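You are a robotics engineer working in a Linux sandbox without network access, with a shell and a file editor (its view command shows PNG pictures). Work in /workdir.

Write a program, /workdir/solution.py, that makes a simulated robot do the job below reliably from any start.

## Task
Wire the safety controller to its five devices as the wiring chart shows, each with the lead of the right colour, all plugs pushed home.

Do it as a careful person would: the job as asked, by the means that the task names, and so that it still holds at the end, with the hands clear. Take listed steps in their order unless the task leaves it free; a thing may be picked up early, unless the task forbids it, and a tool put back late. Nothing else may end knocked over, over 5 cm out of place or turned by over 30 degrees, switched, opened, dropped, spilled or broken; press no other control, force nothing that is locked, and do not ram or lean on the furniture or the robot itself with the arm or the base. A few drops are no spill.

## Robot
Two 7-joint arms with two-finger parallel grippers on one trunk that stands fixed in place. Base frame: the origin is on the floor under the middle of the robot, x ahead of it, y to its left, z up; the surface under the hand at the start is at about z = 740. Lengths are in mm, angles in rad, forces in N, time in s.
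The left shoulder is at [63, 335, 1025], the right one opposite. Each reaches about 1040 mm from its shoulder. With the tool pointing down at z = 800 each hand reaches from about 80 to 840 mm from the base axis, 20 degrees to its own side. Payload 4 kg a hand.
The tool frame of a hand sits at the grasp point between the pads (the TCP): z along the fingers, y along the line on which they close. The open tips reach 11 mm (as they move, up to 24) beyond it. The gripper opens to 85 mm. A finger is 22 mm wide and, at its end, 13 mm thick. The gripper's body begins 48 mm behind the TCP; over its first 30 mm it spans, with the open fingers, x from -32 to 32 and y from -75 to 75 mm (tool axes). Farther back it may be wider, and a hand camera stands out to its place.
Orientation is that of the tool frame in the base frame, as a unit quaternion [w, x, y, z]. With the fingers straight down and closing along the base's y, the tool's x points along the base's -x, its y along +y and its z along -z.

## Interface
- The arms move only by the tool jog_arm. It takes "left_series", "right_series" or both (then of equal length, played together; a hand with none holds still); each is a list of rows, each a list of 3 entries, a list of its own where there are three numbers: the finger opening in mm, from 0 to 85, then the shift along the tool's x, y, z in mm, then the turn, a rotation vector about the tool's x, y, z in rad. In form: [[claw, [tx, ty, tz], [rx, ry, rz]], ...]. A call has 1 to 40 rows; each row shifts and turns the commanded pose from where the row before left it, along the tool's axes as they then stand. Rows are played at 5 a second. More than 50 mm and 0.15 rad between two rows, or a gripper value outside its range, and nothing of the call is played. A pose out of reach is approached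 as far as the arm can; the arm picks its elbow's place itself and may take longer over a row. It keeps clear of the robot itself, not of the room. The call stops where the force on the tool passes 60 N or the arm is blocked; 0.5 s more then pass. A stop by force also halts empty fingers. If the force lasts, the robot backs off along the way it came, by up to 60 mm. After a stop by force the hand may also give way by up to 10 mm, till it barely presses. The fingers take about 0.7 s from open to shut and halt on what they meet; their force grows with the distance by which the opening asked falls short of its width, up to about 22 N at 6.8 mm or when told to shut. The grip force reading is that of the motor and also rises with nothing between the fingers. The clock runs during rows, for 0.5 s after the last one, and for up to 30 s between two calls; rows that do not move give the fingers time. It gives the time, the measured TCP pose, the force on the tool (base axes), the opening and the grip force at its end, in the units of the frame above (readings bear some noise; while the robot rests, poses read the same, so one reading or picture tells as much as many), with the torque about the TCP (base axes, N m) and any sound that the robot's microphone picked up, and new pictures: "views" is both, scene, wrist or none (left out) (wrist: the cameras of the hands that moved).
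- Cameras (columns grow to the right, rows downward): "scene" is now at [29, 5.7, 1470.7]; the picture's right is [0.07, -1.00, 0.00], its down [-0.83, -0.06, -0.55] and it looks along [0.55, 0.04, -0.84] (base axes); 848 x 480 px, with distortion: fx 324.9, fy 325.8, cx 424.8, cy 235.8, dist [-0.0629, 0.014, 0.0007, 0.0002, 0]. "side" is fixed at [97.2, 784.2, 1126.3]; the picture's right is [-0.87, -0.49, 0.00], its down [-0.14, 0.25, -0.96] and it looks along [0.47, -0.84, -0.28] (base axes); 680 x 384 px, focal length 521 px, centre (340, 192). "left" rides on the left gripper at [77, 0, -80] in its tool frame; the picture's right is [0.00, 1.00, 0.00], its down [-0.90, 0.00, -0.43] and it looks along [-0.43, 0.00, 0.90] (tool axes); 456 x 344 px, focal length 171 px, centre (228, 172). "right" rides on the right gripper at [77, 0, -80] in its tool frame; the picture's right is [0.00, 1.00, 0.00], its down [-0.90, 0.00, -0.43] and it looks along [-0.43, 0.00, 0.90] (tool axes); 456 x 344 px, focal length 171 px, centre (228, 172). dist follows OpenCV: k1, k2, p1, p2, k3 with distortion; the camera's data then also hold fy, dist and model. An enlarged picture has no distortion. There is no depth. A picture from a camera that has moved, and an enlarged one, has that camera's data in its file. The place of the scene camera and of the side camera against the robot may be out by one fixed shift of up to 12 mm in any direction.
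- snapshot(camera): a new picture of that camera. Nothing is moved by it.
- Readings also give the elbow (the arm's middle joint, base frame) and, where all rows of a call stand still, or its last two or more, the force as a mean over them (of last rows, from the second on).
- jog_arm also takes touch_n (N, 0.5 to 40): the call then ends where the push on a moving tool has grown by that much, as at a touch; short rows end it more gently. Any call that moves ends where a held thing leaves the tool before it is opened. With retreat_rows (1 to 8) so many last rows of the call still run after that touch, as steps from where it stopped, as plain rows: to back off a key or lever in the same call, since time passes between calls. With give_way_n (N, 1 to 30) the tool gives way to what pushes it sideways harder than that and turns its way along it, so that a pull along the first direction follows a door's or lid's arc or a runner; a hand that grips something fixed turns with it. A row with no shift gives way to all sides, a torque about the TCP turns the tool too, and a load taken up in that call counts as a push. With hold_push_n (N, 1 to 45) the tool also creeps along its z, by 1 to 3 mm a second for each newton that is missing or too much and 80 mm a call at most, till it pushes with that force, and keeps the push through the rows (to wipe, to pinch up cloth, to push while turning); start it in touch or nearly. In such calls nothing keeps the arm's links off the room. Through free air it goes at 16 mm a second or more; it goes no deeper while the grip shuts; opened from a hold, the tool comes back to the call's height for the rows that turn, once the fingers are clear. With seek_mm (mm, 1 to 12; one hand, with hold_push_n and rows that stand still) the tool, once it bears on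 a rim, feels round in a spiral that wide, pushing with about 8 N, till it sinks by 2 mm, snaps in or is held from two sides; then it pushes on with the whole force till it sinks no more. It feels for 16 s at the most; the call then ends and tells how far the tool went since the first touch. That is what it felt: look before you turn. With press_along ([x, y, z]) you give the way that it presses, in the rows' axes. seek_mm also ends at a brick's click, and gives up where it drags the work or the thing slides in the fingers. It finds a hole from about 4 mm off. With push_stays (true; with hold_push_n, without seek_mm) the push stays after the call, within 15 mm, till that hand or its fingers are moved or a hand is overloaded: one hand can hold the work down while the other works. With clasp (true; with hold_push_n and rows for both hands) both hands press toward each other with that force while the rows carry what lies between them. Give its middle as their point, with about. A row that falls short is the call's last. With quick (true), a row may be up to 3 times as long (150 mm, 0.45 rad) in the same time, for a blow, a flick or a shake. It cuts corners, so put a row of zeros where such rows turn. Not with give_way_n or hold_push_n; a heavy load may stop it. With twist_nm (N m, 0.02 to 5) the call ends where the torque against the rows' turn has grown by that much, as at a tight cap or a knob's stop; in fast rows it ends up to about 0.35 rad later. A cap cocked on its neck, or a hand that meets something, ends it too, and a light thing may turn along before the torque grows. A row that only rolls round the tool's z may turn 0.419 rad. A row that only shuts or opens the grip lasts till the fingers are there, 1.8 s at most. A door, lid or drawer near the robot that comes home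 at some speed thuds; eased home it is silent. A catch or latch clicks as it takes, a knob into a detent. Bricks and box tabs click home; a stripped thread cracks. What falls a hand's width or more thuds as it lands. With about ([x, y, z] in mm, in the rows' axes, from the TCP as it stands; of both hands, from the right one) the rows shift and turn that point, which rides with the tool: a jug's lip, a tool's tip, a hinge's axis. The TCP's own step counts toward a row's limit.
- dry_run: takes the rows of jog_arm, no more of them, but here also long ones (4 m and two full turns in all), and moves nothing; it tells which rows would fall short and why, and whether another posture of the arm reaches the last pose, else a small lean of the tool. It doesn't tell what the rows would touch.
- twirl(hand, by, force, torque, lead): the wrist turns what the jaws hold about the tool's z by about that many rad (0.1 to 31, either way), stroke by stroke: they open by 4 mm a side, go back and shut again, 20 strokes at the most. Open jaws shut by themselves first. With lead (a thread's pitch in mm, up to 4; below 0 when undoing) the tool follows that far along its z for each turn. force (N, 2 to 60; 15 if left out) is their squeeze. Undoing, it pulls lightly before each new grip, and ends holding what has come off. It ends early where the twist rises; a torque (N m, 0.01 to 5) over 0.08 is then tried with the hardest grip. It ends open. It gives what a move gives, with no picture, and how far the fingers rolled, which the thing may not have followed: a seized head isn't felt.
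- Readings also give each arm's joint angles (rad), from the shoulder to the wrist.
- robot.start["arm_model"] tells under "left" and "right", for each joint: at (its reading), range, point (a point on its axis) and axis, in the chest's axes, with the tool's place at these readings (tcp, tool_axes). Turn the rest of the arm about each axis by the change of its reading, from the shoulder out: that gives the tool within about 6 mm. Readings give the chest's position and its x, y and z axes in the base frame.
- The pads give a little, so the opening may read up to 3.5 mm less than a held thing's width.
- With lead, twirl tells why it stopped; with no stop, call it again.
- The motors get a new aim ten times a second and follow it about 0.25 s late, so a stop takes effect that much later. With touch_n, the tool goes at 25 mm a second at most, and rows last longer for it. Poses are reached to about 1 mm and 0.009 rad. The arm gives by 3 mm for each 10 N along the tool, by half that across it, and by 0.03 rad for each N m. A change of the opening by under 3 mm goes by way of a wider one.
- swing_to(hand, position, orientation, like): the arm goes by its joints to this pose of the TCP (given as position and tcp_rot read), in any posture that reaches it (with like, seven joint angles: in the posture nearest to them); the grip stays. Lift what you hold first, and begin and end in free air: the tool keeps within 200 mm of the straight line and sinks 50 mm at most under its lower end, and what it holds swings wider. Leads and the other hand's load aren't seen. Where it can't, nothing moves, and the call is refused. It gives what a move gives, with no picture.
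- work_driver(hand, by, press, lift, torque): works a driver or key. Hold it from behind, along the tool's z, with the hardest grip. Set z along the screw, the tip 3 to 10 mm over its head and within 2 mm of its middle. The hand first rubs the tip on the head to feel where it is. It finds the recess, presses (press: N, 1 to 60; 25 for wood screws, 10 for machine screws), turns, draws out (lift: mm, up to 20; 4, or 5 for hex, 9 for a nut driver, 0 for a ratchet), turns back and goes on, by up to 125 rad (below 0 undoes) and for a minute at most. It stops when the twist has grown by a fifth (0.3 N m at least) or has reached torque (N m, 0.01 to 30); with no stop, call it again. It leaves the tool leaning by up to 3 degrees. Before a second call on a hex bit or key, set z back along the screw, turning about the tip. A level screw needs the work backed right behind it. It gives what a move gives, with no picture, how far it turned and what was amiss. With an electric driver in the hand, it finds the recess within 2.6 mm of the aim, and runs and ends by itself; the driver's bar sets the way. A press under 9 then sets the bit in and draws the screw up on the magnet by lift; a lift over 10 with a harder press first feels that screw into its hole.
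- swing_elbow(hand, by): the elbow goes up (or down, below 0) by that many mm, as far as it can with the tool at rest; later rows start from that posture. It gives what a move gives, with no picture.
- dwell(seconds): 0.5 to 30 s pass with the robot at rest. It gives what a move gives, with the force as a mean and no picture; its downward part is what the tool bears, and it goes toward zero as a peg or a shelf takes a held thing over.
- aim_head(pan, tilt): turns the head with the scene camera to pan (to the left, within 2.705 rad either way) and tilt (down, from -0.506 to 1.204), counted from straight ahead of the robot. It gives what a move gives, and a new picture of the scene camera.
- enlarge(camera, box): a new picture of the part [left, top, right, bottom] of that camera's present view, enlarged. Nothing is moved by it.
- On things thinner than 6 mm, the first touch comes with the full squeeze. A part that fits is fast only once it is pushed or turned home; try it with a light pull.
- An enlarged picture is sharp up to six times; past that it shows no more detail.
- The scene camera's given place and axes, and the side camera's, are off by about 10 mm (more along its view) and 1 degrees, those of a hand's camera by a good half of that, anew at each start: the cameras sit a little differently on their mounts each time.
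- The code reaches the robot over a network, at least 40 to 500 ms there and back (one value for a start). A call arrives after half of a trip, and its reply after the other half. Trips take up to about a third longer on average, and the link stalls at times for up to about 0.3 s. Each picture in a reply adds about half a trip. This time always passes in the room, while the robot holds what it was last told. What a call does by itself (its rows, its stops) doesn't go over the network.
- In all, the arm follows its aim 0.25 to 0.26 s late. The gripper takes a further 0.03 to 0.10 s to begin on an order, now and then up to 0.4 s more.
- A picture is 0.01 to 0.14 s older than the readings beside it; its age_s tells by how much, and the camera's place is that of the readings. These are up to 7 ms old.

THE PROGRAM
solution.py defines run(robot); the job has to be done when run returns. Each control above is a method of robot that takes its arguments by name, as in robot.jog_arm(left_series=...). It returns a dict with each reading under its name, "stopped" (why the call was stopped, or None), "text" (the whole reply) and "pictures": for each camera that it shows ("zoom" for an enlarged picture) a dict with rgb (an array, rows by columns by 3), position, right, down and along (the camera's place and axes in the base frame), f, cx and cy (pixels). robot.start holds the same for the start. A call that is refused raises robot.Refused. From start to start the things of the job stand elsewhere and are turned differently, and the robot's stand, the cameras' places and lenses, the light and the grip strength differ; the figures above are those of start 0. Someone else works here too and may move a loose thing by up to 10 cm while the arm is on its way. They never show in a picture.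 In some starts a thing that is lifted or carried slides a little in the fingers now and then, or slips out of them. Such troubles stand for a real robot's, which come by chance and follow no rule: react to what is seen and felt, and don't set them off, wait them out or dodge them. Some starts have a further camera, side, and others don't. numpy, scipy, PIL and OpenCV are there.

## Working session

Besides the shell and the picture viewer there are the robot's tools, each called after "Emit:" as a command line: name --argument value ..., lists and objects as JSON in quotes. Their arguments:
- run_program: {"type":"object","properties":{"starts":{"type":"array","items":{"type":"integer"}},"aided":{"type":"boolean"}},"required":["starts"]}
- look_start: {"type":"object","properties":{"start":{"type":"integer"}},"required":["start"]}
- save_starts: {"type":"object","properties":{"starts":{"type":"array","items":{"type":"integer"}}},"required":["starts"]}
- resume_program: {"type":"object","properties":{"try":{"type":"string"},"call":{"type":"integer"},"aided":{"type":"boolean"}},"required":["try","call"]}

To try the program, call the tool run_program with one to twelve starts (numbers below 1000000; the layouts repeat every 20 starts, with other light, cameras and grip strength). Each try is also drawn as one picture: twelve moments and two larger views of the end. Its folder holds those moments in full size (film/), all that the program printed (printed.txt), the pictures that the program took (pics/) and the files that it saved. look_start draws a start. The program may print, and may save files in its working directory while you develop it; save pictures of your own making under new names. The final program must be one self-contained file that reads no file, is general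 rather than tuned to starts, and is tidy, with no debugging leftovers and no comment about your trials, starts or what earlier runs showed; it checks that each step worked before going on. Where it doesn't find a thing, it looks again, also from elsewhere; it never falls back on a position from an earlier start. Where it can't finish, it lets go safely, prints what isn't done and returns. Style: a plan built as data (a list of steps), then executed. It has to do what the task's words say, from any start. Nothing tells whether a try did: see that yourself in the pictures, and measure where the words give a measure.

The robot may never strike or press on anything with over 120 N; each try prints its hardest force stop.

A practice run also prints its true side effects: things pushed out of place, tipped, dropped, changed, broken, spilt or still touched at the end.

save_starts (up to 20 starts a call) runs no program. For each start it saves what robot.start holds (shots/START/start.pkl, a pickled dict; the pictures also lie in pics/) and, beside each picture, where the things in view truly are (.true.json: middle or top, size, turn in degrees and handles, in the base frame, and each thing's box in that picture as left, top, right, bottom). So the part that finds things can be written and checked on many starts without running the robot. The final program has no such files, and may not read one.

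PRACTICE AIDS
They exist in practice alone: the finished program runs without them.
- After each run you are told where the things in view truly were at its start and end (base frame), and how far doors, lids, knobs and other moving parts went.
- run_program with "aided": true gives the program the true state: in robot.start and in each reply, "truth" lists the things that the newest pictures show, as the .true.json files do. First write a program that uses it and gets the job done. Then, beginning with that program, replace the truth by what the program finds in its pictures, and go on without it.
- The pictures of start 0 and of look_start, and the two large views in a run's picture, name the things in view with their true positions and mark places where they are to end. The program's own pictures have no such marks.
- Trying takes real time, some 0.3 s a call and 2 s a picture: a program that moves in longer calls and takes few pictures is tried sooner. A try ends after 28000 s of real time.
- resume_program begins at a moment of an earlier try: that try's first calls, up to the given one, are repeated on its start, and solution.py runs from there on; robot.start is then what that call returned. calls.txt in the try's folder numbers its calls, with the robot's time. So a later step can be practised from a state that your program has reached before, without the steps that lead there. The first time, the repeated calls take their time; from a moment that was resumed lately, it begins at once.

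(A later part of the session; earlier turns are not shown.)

Emit:
run_program --starts '[429,430,431,432,433,434,436,437,438,439]'

```text
start 429: the program ran to its end; ended at 777 s after 285 calls; force stops 0; side effects: none; picture: runs/042_start429/film.png
truly, at the start (base frame, mm): red lead middle [367.0, 216.0, 743.0]; red plug middle [490.0, 260.0, 748.0], turned -84.0 degrees; red plug middle [496.0, 200.0, 748.0], turned -84.0 degrees; yellow lead middle [414.0, -43.0, 743.0]; yellow plug middle [518.0, 33.0, 748.0], turned -67.0 degrees; yellow plug middle [541.0, -22.0, 748.0], turned -67.0 degrees; green lead middle [371.0, -299.0, 743.0]; green plug middle [486.0, -238.0, 748.0], turned -76.0 degrees; green plug middle [501.0, -296.0, 748.0], turned -76.0 degrees; blue lead middle [383.0, 133.0, 743.0]; blue plug middle [512.0, 150.0, 748.0], turned -96.0 degrees; blue plug middle [506.0, 91.0, 748.0], turned -96.0 degrees; white lead middle [317.0, -141.0, 743.0]; white plug middle [439.0, -95.0, 748.0], turned -83.0 degrees; white plug middle [446.0, -154.0, 748.0], turned -83.0 degrees; wiring chart middle [755.0, -24.0, 913.0], turned -91.0 degrees
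truly, at the end (base frame, mm): red lead middle [454.0, 147.0, 766.0]; red plug middle [577.0, 185.0, 791.0], turned -90.0 degrees; red plug middle [577.0, 102.0, 790.0], turned -90.0 degrees; yellow lead middle [461.0, 166.0, 770.0]; yellow plug middle [577.0, 265.0, 790.0], turned -90.0 degrees; yellow plug middle [577.0, 66.0, 791.0], turned -90.0 degrees; green lead middle [467.0, -86.0, 769.0]; green plug middle [577.0, 30.0, 790.0], turned -90.0 degrees; green plug middle [577.0, -205.0, 791.0], turned -90.0 degrees; blue lead middle [456.0, -63.0, 764.0]; blue plug middle [577.0, -5.0, 790.0], turned -91.0 degrees; blue plug middle [577.0, -125.0, 790.0], turned -90.0 degrees; white lead middle [468.0, -162.0, 769.0]; white plug middle [577.0, -42.0, 791.0], turned -90.0 degrees; white plug middle [577.0, -285.0, 791.0], turned -90.0 degrees
All five leads are wired and their plugs are home.

start 430: the program ran to its end; ended at 844 s after 310 calls; force stops 0; side effects: none; picture: runs/042_start430/film.png
truly, at the start (base frame, mm): red lead middle [389.0, 357.0, 743.0]; red plug middle [513.0, 397.0, 748.0], turned -85.0 degrees; red plug middle [518.0, 337.0, 748.0], turned -85.0 degrees; yellow lead middle [415.0, 86.0, 744.0]; yellow plug middle [544.0, 103.0, 748.0], turned -95.0 degrees; yellow plug middle [537.0, 44.0, 748.0], turned -96.0 degrees; green lead middle [394.0, -164.0, 743.0]; green plug middle [522.0, -142.0, 748.0], turned -93.0 degrees; green plug middle [519.0, -202.0, 748.0], turned -93.0 degrees; blue lead middle [418.0, 163.0, 743.0]; blue plug middle [509.0, 255.0, 748.0], turned -58.0 degrees; blue plug middle [542.0, 204.0, 748.0], turned -59.0 degrees; white lead middle [333.0, 67.0, 745.0]; white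 plug middle [459.0, 93.0, 748.0], turned -92.0 degrees; white plug middle [458.0, 32.0, 748.0], turned -93.0 degrees; wiring chart middle [756.0, 108.0, 913.0], turned -91.0 degrees
truly, at the end (base frame, mm): red lead middle [454.0, 247.0, 765.0]; red plug middle [577.0, 285.0, 791.0], turned -90.0 degrees; red plug middle [577.0, 202.0, 790.0], turned -90.0 degrees; yellow lead middle [461.0, 265.0, 769.0]; yellow plug middle [577.0, 365.0, 791.0], turned -90.0 degrees; yellow plug middle [577.0, 166.0, 790.0], turned -90.0 degrees; green lead middle [467.0, 14.0, 769.0]; green plug middle [577.0, 130.0, 790.0], turned -90.0 degrees; green plug middle [577.0, -105.0, 790.0], turned -90.0 degrees; blue lead middle [456.0, 36.0, 764.0]; blue plug middle [577.0, 94.0, 790.0], turned -90.0 degrees; blue plug middle [577.0, -25.0, 790.0], turned -90.0 degrees; white lead middle [469.0, -59.0, 768.0]; white plug middle [577.0, 58.0, 790.0], turned -90.0 degrees; white plug middle [577.0, -185.0, 791.0], turned -90.0 degrees
All five leads are wired and their plugs are home.

start 431: the program ran to its end; ended at 863 s after 331 calls; force stops 0; side effects: none; picture: runs/042_start431/film.png
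truly, at the start (base frame, mm): red lead middle [352.0, 179.0, 743.0]; red plug middle [481.0, 176.0, 748.0], turned -105.0 degrees; red plug middle [467.0, 117.0, 748.0], turned -105.0 degrees; yellow lead middle [406.0, -8.0, 743.0]; yellow plug middle [531.0, -39.0, 748.0], turned -117.0 degrees; yellow plug middle [504.0, -93.0, 748.0], turned -117.0 degrees; green lead middle [445.0, -281.0, 743.0]; green plug middle [573.0, -263.0, 748.0], turned -95.0 degrees; green plug middle [567.0, -322.0, 748.0], turned -95.0 degrees; blue lead middle [465.0, 101.0, 743.0]; blue plug middle [594.0, 113.0, 748.0], turned -98.0 degrees; blue plug middle [586.0, 54.0, 748.0], turned -98.0 degrees; white lead middle [387.0, -187.0, 743.0]; white plug middle [509.0, -145.0, 748.0], turned -84.0 degrees; white plug middle [515.0, -205.0, 748.0], turned -84.0 degrees
truly, at the end (base frame, mm): red lead middle [504.0, 97.0, 766.0]; red plug middle [627.0, 135.0, 791.0], turned -90.0 degrees; red plug middle [627.0, 52.0, 790.0], turned -90.0 degrees; yellow lead middle [511.0, 117.0, 770.0]; yellow plug middle [627.0, 215.0, 791.0], turned -90.0 degrees; yellow plug middle [627.0, 16.0, 791.0], turned -91.0 degrees; green lead middle [516.0, -136.0, 770.0]; green plug middle [627.0, -20.0, 790.0], turned -90.0 degrees; green plug middle [627.0, -255.0, 791.0], turned -90.0 degrees; blue lead middle [505.0, -116.0, 765.0]; blue plug middle [626.0, -56.0, 791.0], turned -90.0 degrees; blue plug middle [627.0, -175.0, 790.0], turned -90.0 degrees; white lead middle [518.0, -212.0, 771.0]; white plug middle [627.0, -92.0, 791.0], turned -90.0 degrees; white plug middle [627.0, -335.0, 791.0], turned -90.0 degrees
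All five leads are wired and their plugs are home.

start 432: the program ran to its end; ended at 856 s after 305 calls; force stops 0; side effects: none; picture: runs/042_start432/film.png
truly, at the start (base frame, mm): red lead middle [514.0, 354.0, 743.0]; red plug middle [643.0, 337.0, 748.0], turned -111.0 degrees; red plug middle [622.0, 281.0, 748.0], turned -111.0 degrees; yellow lead middle [489.0, 104.0, 745.0]; yellow plug middle [618.0, 89.0, 748.0], turned -111.0 degrees; yellow plug middle [597.0, 33.0, 748.0], turned -110.0 degrees; green lead middle [470.0, -179.0, 743.0]; green plug middle [600.0, -173.0, 748.0], turned -101.0 degrees; green plug middle [589.0, -232.0, 748.0], turned -101.0 degrees; blue lead middle [455.0, 131.0, 743.0]; blue plug middle [570.0, 194.0, 748.0], turned -77.0 degrees; blue plug middle [583.0, 135.0, 748.0], turned -78.0 degrees; white lead middle [418.0, -43.0, 743.0]; white plug middle [522.0, 35.0, 748.0], turned -67.0 degrees; white plug middle [546.0, -20.0, 748.0], turned -66.0 degrees
truly, at the end (base frame, mm): red lead middle [554.0, 193.0, 765.0]; red plug middle [677.0, 235.0, 791.0], turned -90.0 degrees; red plug middle [677.0, 152.0, 790.0], turned -90.0 degrees; yellow lead middle [564.0, 201.0, 769.0]; yellow plug middle [677.0, 315.0, 791.0], turned -90.0 degrees; yellow plug middle [676.0, 116.0, 791.0], turned -89.0 degrees; green lead middle [568.0, -37.0, 767.0]; green plug middle [677.0, 80.0, 791.0], turned -89.0 degrees; green plug middle [677.0, -155.0, 791.0], turned -90.0 degrees; blue lead middle [581.0, 39.0, 770.0]; blue plug middle [677.0, 45.0, 790.0], turned -91.0 degrees; blue plug middle [677.0, -74.0, 790.0], turned -91.0 degrees; white lead middle [569.0, -111.0, 767.0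]; white plug middle [677.0, 8.0, 791.0], turned -90.0 degrees; white plug middle [677.0, -235.0, 791.0], turned -90.0 degrees
Setback with the yellow lead: a finger landed on something.
All five leads are wired and their plugs are home.

start 433: the program ran to its end; ended at 801 s after 284 calls; force stops 0; side effects: none; picture: runs/042_start433/film.png
truly, at the start (base frame, mm): red lead middle [432.0, 269.0, 743.0]; red plug middle [560.0, 251.0, 748.0], turned -111.0 degrees; red plug middle [538.0, 195.0, 748.0], turned -111.0 degrees; yellow lead middle [477.0, 12.0, 743.0]; yellow plug middle [605.0, 19.0, 748.0], turned -96.0 degrees; yellow plug middle [598.0, -39.0, 748.0], turned -100.0 degrees; green lead middle [446.0, -240.0, 743.0]; green plug middle [576.0, -244.0, 748.0], turned -105.0 degrees; green plug middle [560.0, -302.0, 748.0], turned -105.0 degrees; blue lead middle [508.0, 71.0, 745.0]; blue plug middle [624.0, 133.0, 748.0], turned -72.0 degrees; blue plug middle [634.0, 77.0, 748.0], turned -76.0 degrees; white lead middle [513.0, -128.0, 743.0]; white plug middle [637.0, -90.0, 748.0], turned -86.0 degrees; white plug middle [641.0, -150.0, 748.0], turned -86.0 degrees
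truly, at the end (base frame, mm): red lead middle [554.0, 146.0, 766.0]; red plug middle [677.0, 185.0, 791.0], turned -90.0 degrees; red plug middle [677.0, 102.0, 790.0], turned -90.0 degrees; yellow lead middle [561.0, 166.0, 770.0]; yellow plug middle [677.0, 265.0, 791.0], turned -90.0 degrees; yellow plug middle [677.0, 66.0, 791.0], turned -90.0 degrees; green lead middle [567.0, -86.0, 770.0]; green plug middle [677.0, 30.0, 790.0], turned -90.0 degrees; green plug middle [677.0, -205.0, 790.0], turned -90.0 degrees; blue lead middle [556.0, -66.0, 765.0]; blue plug middle [677.0, -6.0, 790.0], turned -90.0 degrees; blue plug middle [677.0, -125.0, 790.0], turned -90.0 degrees; white lead middle [569.0, -161.0, 769.0]; white plug middle [677.0, -42.0, 791.0], turned -90.0 degrees; white plug middle [677.0, -285.0, 791.0], turned -90.0 degrees
All five leads are wired and their plugs are home.

start 434: the program ran to its end; ended at 780 s after 288 calls; force stops 0; side effects: none; picture: runs/042_start434/film.png
truly, at the start (base frame, mm): red lead middle [390.0, 380.0, 743.0]; red plug middle [515.0, 415.0, 748.0], turned -88.0 degrees; red plug middle [518.0, 355.0, 748.0], turned -88.0 degrees; yellow lead middle [373.0, 49.0, 743.0]; yellow plug middle [486.0, 113.0, 748.0], turned -74.0 degrees; yellow plug middle [503.0, 56.0, 748.0], turned -79.0 degrees; green lead middle [416.0, -167.0, 743.0]; green plug middle [542.0, -135.0, 748.0], turned -89.0 degrees; green plug middle [543.0, -195.0, 748.0], turned -89.0 degrees; blue lead middle [370.0, 211.0, 743.0]; blue plug middle [498.0, 231.0, 748.0], turned -94.0 degrees; blue plug middle [494.0, 171.0, 748.0], turned -94.0 degrees; white lead middle [353.0, -2.0, 745.0]; white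 plug middle [505.0, -28.0, 748.0], turned -105.0 degrees; white plug middle [427.0, -62.0, 748.0], turned -91.0 degrees; wiring chart middle [756.0, 90.0, 913.0], turned -90.0 degrees
truly, at the end (base frame, mm): red lead middle [454.0, 247.0, 765.0]; red plug middle [577.0, 285.0, 790.0], turned -90.0 degrees; red plug middle [577.0, 202.0, 790.0], turned -90.0 degrees; yellow lead middle [461.0, 265.0, 770.0]; yellow plug middle [577.0, 365.0, 790.0], turned -90.0 degrees; yellow plug middle [577.0, 167.0, 791.0], turned -91.0 degrees; green lead middle [468.0, 13.0, 766.0]; green plug middle [577.0, 130.0, 791.0], turned -89.0 degrees; green plug middle [577.0, -105.0, 791.0], turned -90.0 degrees; blue lead middle [455.0, 35.0, 765.0]; blue plug middle [577.0, 94.0, 790.0], turned -90.0 degrees; blue plug middle [577.0, -25.0, 790.0], turned -90.0 degrees; white lead middle [469.0, -62.0, 767.0]; white plug middle [577.0, 58.0, 790.0], turned -90.0 degrees; white plug middle [577.0, -185.0, 791.0], turned -90.0 degrees
All five leads are wired and their plugs are home.

start 436: the program ran to its end; ended at 766 s after 282 calls; force stops 0; side effects: none; picture: runs/042_start436/film.png
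truly, at the start (base frame, mm): red lead middle [459.0, 211.0, 743.0]; red plug middle [583.0, 252.0, 748.0], turned -85.0 degrees; red plug middle [588.0, 192.0, 748.0], turned -85.0 degrees; yellow lead middle [422.0, -58.0, 746.0]; yellow plug middle [533.0, -8.0, 748.0], turned -84.0 degrees; yellow plug middle [560.0, -66.0, 748.0], turned -89.0 degrees; green lead middle [454.0, -285.0, 743.0]; green plug middle [582.0, -263.0, 748.0], turned -94.0 degrees; green plug middle [578.0, -323.0, 748.0], turned -94.0 degrees; blue lead middle [415.0, 88.0, 743.0]; blue plug middle [543.0, 109.0, 748.0], turned -94.0 degrees; blue plug middle [538.0, 49.0, 748.0], turned -94.0 degrees; white lead middle [425.0, -80.0, 743.0]; white plug middle [552.0, -118.0, 748.0], turned -117.0 degrees; white plug middle [517.0, -166.0, 748.0], turned -118.0 degrees; wiring chart middle [804.0, 27.0, 913.0], turned -90.0 degrees
truly, at the end (base frame, mm): red lead middle [504.0, 147.0, 766.0]; red plug middle [627.0, 185.0, 791.0], turned -90.0 degrees; red plug middle [627.0, 102.0, 790.0], turned -90.0 degrees; yellow lead middle [511.0, 167.0, 771.0]; yellow plug middle [627.0, 265.0, 791.0], turned -90.0 degrees; yellow plug middle [627.0, 66.0, 791.0], turned -90.0 degrees; green lead middle [516.0, -86.0, 771.0]; green plug middle [627.0, 30.0, 791.0], turned -90.0 degrees; green plug middle [627.0, -205.0, 791.0], turned -90.0 degrees; blue lead middle [505.0, -65.0, 765.0]; blue plug middle [627.0, -6.0, 791.0], turned -89.0 degrees; blue plug middle [627.0, -125.0, 790.0], turned -90.0 degrees; white lead middle [518.0, -162.0, 770.0]; white plug middle [627.0, -42.0, 791.0], turned -90.0 degrees; white plug middle [627.0, -285.0, 791.0], turned -90.0 degrees
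All five leads are wired and their plugs are home.

start 437: the program ran to its end; ended at 884 s after 305 calls; force stops 0; side effects: none; picture: runs/042_start437/film.png
truly, at the start (base frame, mm): red lead middle [359.0, 238.0, 743.0]; red plug middle [481.0, 287.0, 748.0], turned -80.0 degrees; red plug middle [487.0, 228.0, 748.0], turned -86.0 degrees; yellow lead middle [359.0, -16.0, 743.0]; yellow plug middle [471.0, 52.0, 748.0], turned -74.0 degrees; yellow plug middle [487.0, -6.0, 748.0], turned -69.0 degrees; green lead middle [367.0, -298.0, 743.0]; green plug middle [458.0, -205.0, 748.0], turned -58.0 degrees; green plug middle [490.0, -256.0, 748.0], turned -58.0 degrees; blue lead middle [356.0, 154.0, 743.0]; blue plug middle [484.0, 171.0, 748.0], turned -94.0 degrees; blue plug middle [479.0, 114.0, 748.0], turned -102.0 degrees; white lead middle [277.0, -43.0, 744.0]; white plug middle [403.0, -11.0, 748.0], turned -90.0 degrees; white plug middle [404.0, -76.0, 748.0], turned -92.0 degrees; wiring chart middle [711.0, 99.0, 913.0], turned -90.0 degrees
truly, at the end (base frame, mm): red lead middle [404.0, 197.0, 766.0]; red plug middle [527.0, 235.0, 791.0], turned -90.0 degrees; red plug middle [527.0, 152.0, 790.0], turned -90.0 degrees; yellow lead middle [411.0, 216.0, 770.0]; yellow plug middle [527.0, 315.0, 791.0], turned -90.0 degrees; yellow plug middle [527.0, 116.0, 791.0], turned -90.0 degrees; green lead middle [417.0, -37.0, 769.0]; green plug middle [527.0, 80.0, 791.0], turned -90.0 degrees; green plug middle [527.0, -155.0, 791.0], turned -90.0 degrees; blue lead middle [406.0, -21.0, 762.0]; blue plug middle [527.0, 43.0, 789.0], turned -88.0 degrees; blue plug middle [527.0, -75.0, 790.0],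 turned -90.0 degrees; white lead middle [419.0, -109.0, 769.0]; white plug middle [527.0, 8.0, 791.0], turned -90.0 degrees; white plug middle [527.0, -235.0, 791.0], turned -90.0 degrees
All five leads are wired and their plugs are home.

start 438: the program ran to its end; ended at 796 s after 295 calls; force stops 0; side effects: none; picture: runs/042_start438/film.png
truly, at the start (base frame, mm): red lead middle [364.0, 313.0, 743.0]; red plug middle [493.0, 328.0, 748.0], turned -97.0 degrees; red plug middle [486.0, 268.0, 748.0], turned -97.0 degrees; yellow lead middle [288.0, 19.0, 743.0]; yellow plug middle [401.0, 81.0, 748.0], turned -75.0 degrees; yellow plug middle [417.0, 24.0, 748.0], turned -75.0 degrees; green lead middle [328.0, -206.0, 743.0]; green plug middle [457.0, -219.0, 748.0], turned -109.0 degrees; green plug middle [437.0, -275.0, 748.0], turned -109.0 degrees; blue lead middle [342.0, 198.0, 743.0]; blue plug middle [471.0, 186.0, 748.0], turned -109.0 degrees; blue plug middle [452.0, 129.0, 748.0], turned -109.0 degrees; white lead middle [346.0, -83.0, 743.0]; white plug middle [476.0, -75.0, 748.0], turned -100.0 degrees; white plug middle [466.0, -134.0, 748.0], turned -100.0 degrees; wiring chart middle [713.0, 46.0, 913.0], turned -90.0 degrees
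truly, at the end (base frame, mm): red lead middle [404.0, 197.0, 766.0]; red plug middle [527.0, 235.0, 791.0], turned -90.0 degrees; red plug middle [527.0, 152.0, 790.0], turned -90.0 degrees; yellow lead middle [411.0, 217.0, 770.0]; yellow plug middle [527.0, 315.0, 790.0], turned -90.0 degrees; yellow plug middle [527.0, 116.0, 791.0], turned -90.0 degrees; green lead middle [417.0, -36.0, 770.0]; green plug middle [527.0, 80.0, 791.0], turned -90.0 degrees; green plug middle [527.0, -155.0, 791.0], turned -90.0 degrees; blue lead middle [406.0, -16.0, 765.0]; blue plug middle [527.0, 44.0, 791.0], turned -90.0 degrees; blue plug middle [527.0, -75.0, 790.0], turned -90.0 degrees; white lead middle [418.0, -112.0, 769.0]; white plug middle [527.0, 8.0, 791.0], turned -90.0 degrees; white plug middle [527.0, -235.0, 791.0], turned -90.0 degrees
All five leads are wired and their plugs are home.

start 439: the program ran to its end; ended at 754 s after 269 calls; force stops 0; side effects: none; picture: runs/042_start439/film.png
truly, at the start (base frame, mm): red lead middle [350.0, 174.0, 745.0]; red plug middle [440.0, 259.0, 748.0], turned -62.0 degrees; red plug middle [480.0, 213.0, 748.0], turned -67.0 degrees; yellow lead middle [355.0, 17.0, 743.0]; yellow plug middle [484.0, 30.0, 748.0], turned -98.0 degrees; yellow plug middle [476.0, -30.0, 748.0], turned -98.0 degrees; green lead middle [331.0, -207.0, 743.0]; green plug middle [461.0, -208.0, 748.0], turned -104.0 degrees; green plug middle [446.0, -266.0, 748.0], turned -104.0 degrees; blue lead middle [362.0, 124.0, 743.0]; blue plug middle [487.0, 157.0, 748.0], turned -84.0 degrees; blue plug middle [489.0, 98.0, 748.0], turned -88.0 degrees; white lead middle [418.0, -124.0, 743.0];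 white plug middle [546.0, -99.0, 748.0], turned -92.0 degrees; white plug middle [543.0, -159.0, 748.0], turned -92.0 degrees; wiring chart middle [762.0, 48.0, 913.0], turned -90.0 degrees
truly, at the end (base frame, mm): red lead middle [454.0, 147.0, 766.0]; red plug middle [577.0, 185.0, 791.0], turned -90.0 degrees; red plug middle [577.0, 102.0, 790.0], turned -90.0 degrees; yellow lead middle [461.0, 166.0, 770.0]; yellow plug middle [577.0, 265.0, 791.0], turned -90.0 degrees; yellow plug middle [577.0, 66.0, 791.0], turned -90.0 degrees; green lead middle [467.0, -86.0, 770.0]; green plug middle [577.0, 30.0, 790.0], turned -90.0 degrees; green plug middle [577.0, -205.0, 791.0], turned -90.0 degrees; blue lead middle [456.0, -67.0, 765.0]; blue plug middle [577.0, -6.0, 791.0], turned -90.0 degrees; blue plug middle [577.0, -125.0, 790.0], turned -90.0 degrees; white lead middle [469.0, -161.0, 769.0]; white plug middle [577.0, -42.0, 791.0], turned -90.0 degrees; white plug middle [577.0, -285.0, 791.0], turned -90.0 degrees
All five leads are wired and their plugs are home.
```

View /workdir/runs/042_start432/film.png

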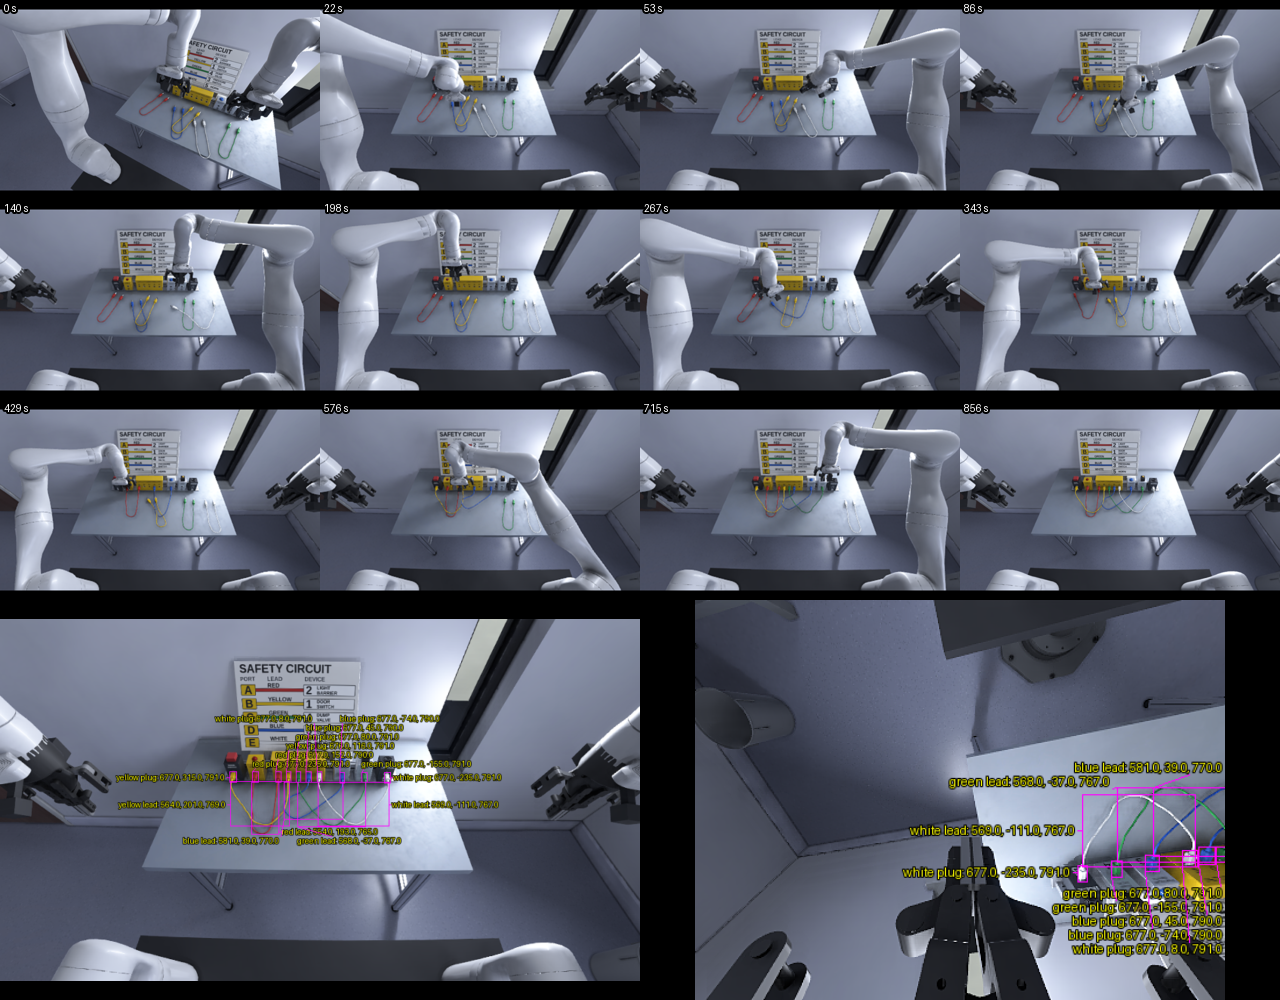

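```bash
cd /workdir && md5sum solution.py runs/041_start435/solution.py runs/042_start439/solution.py && echo "--- leftovers:" && grep -nE "open\(|pickle|truth|# DEV|\bkeep\(|[^.]\blog\(|imwrite|sleep" solution.py; echo "--- comments naming trials:"; grep -niE "#.*(trial|layout|start [0-9]|run [0-9]|earlier run)" solution.py; awk 'length>120' solution.py; python dev/unused.py; echo "--- printed in the 22 tries:"; cat runs/04[12]_start*/printed.txt | sort | uniq -c
```

```text
97ebac7232008729f3d86b1161f3d3cd  solution.py
97ebac7232008729f3d86b1161f3d3cd  runs/041_start435/solution.py
97ebac7232008729f3d86b1161f3d3cd  runs/042_start439/solution.py
--- leftovers:
--- comments naming trials:
unused: ['_', '__init__', 'run']
undefined: set()
--- printed in the 22 tries:
     22 All five leads are wired and their plugs are home.
      1 Setback with the yellow lead: a finger landed on something.
      3 Setback with the yellow lead: the lead caught on something.
```

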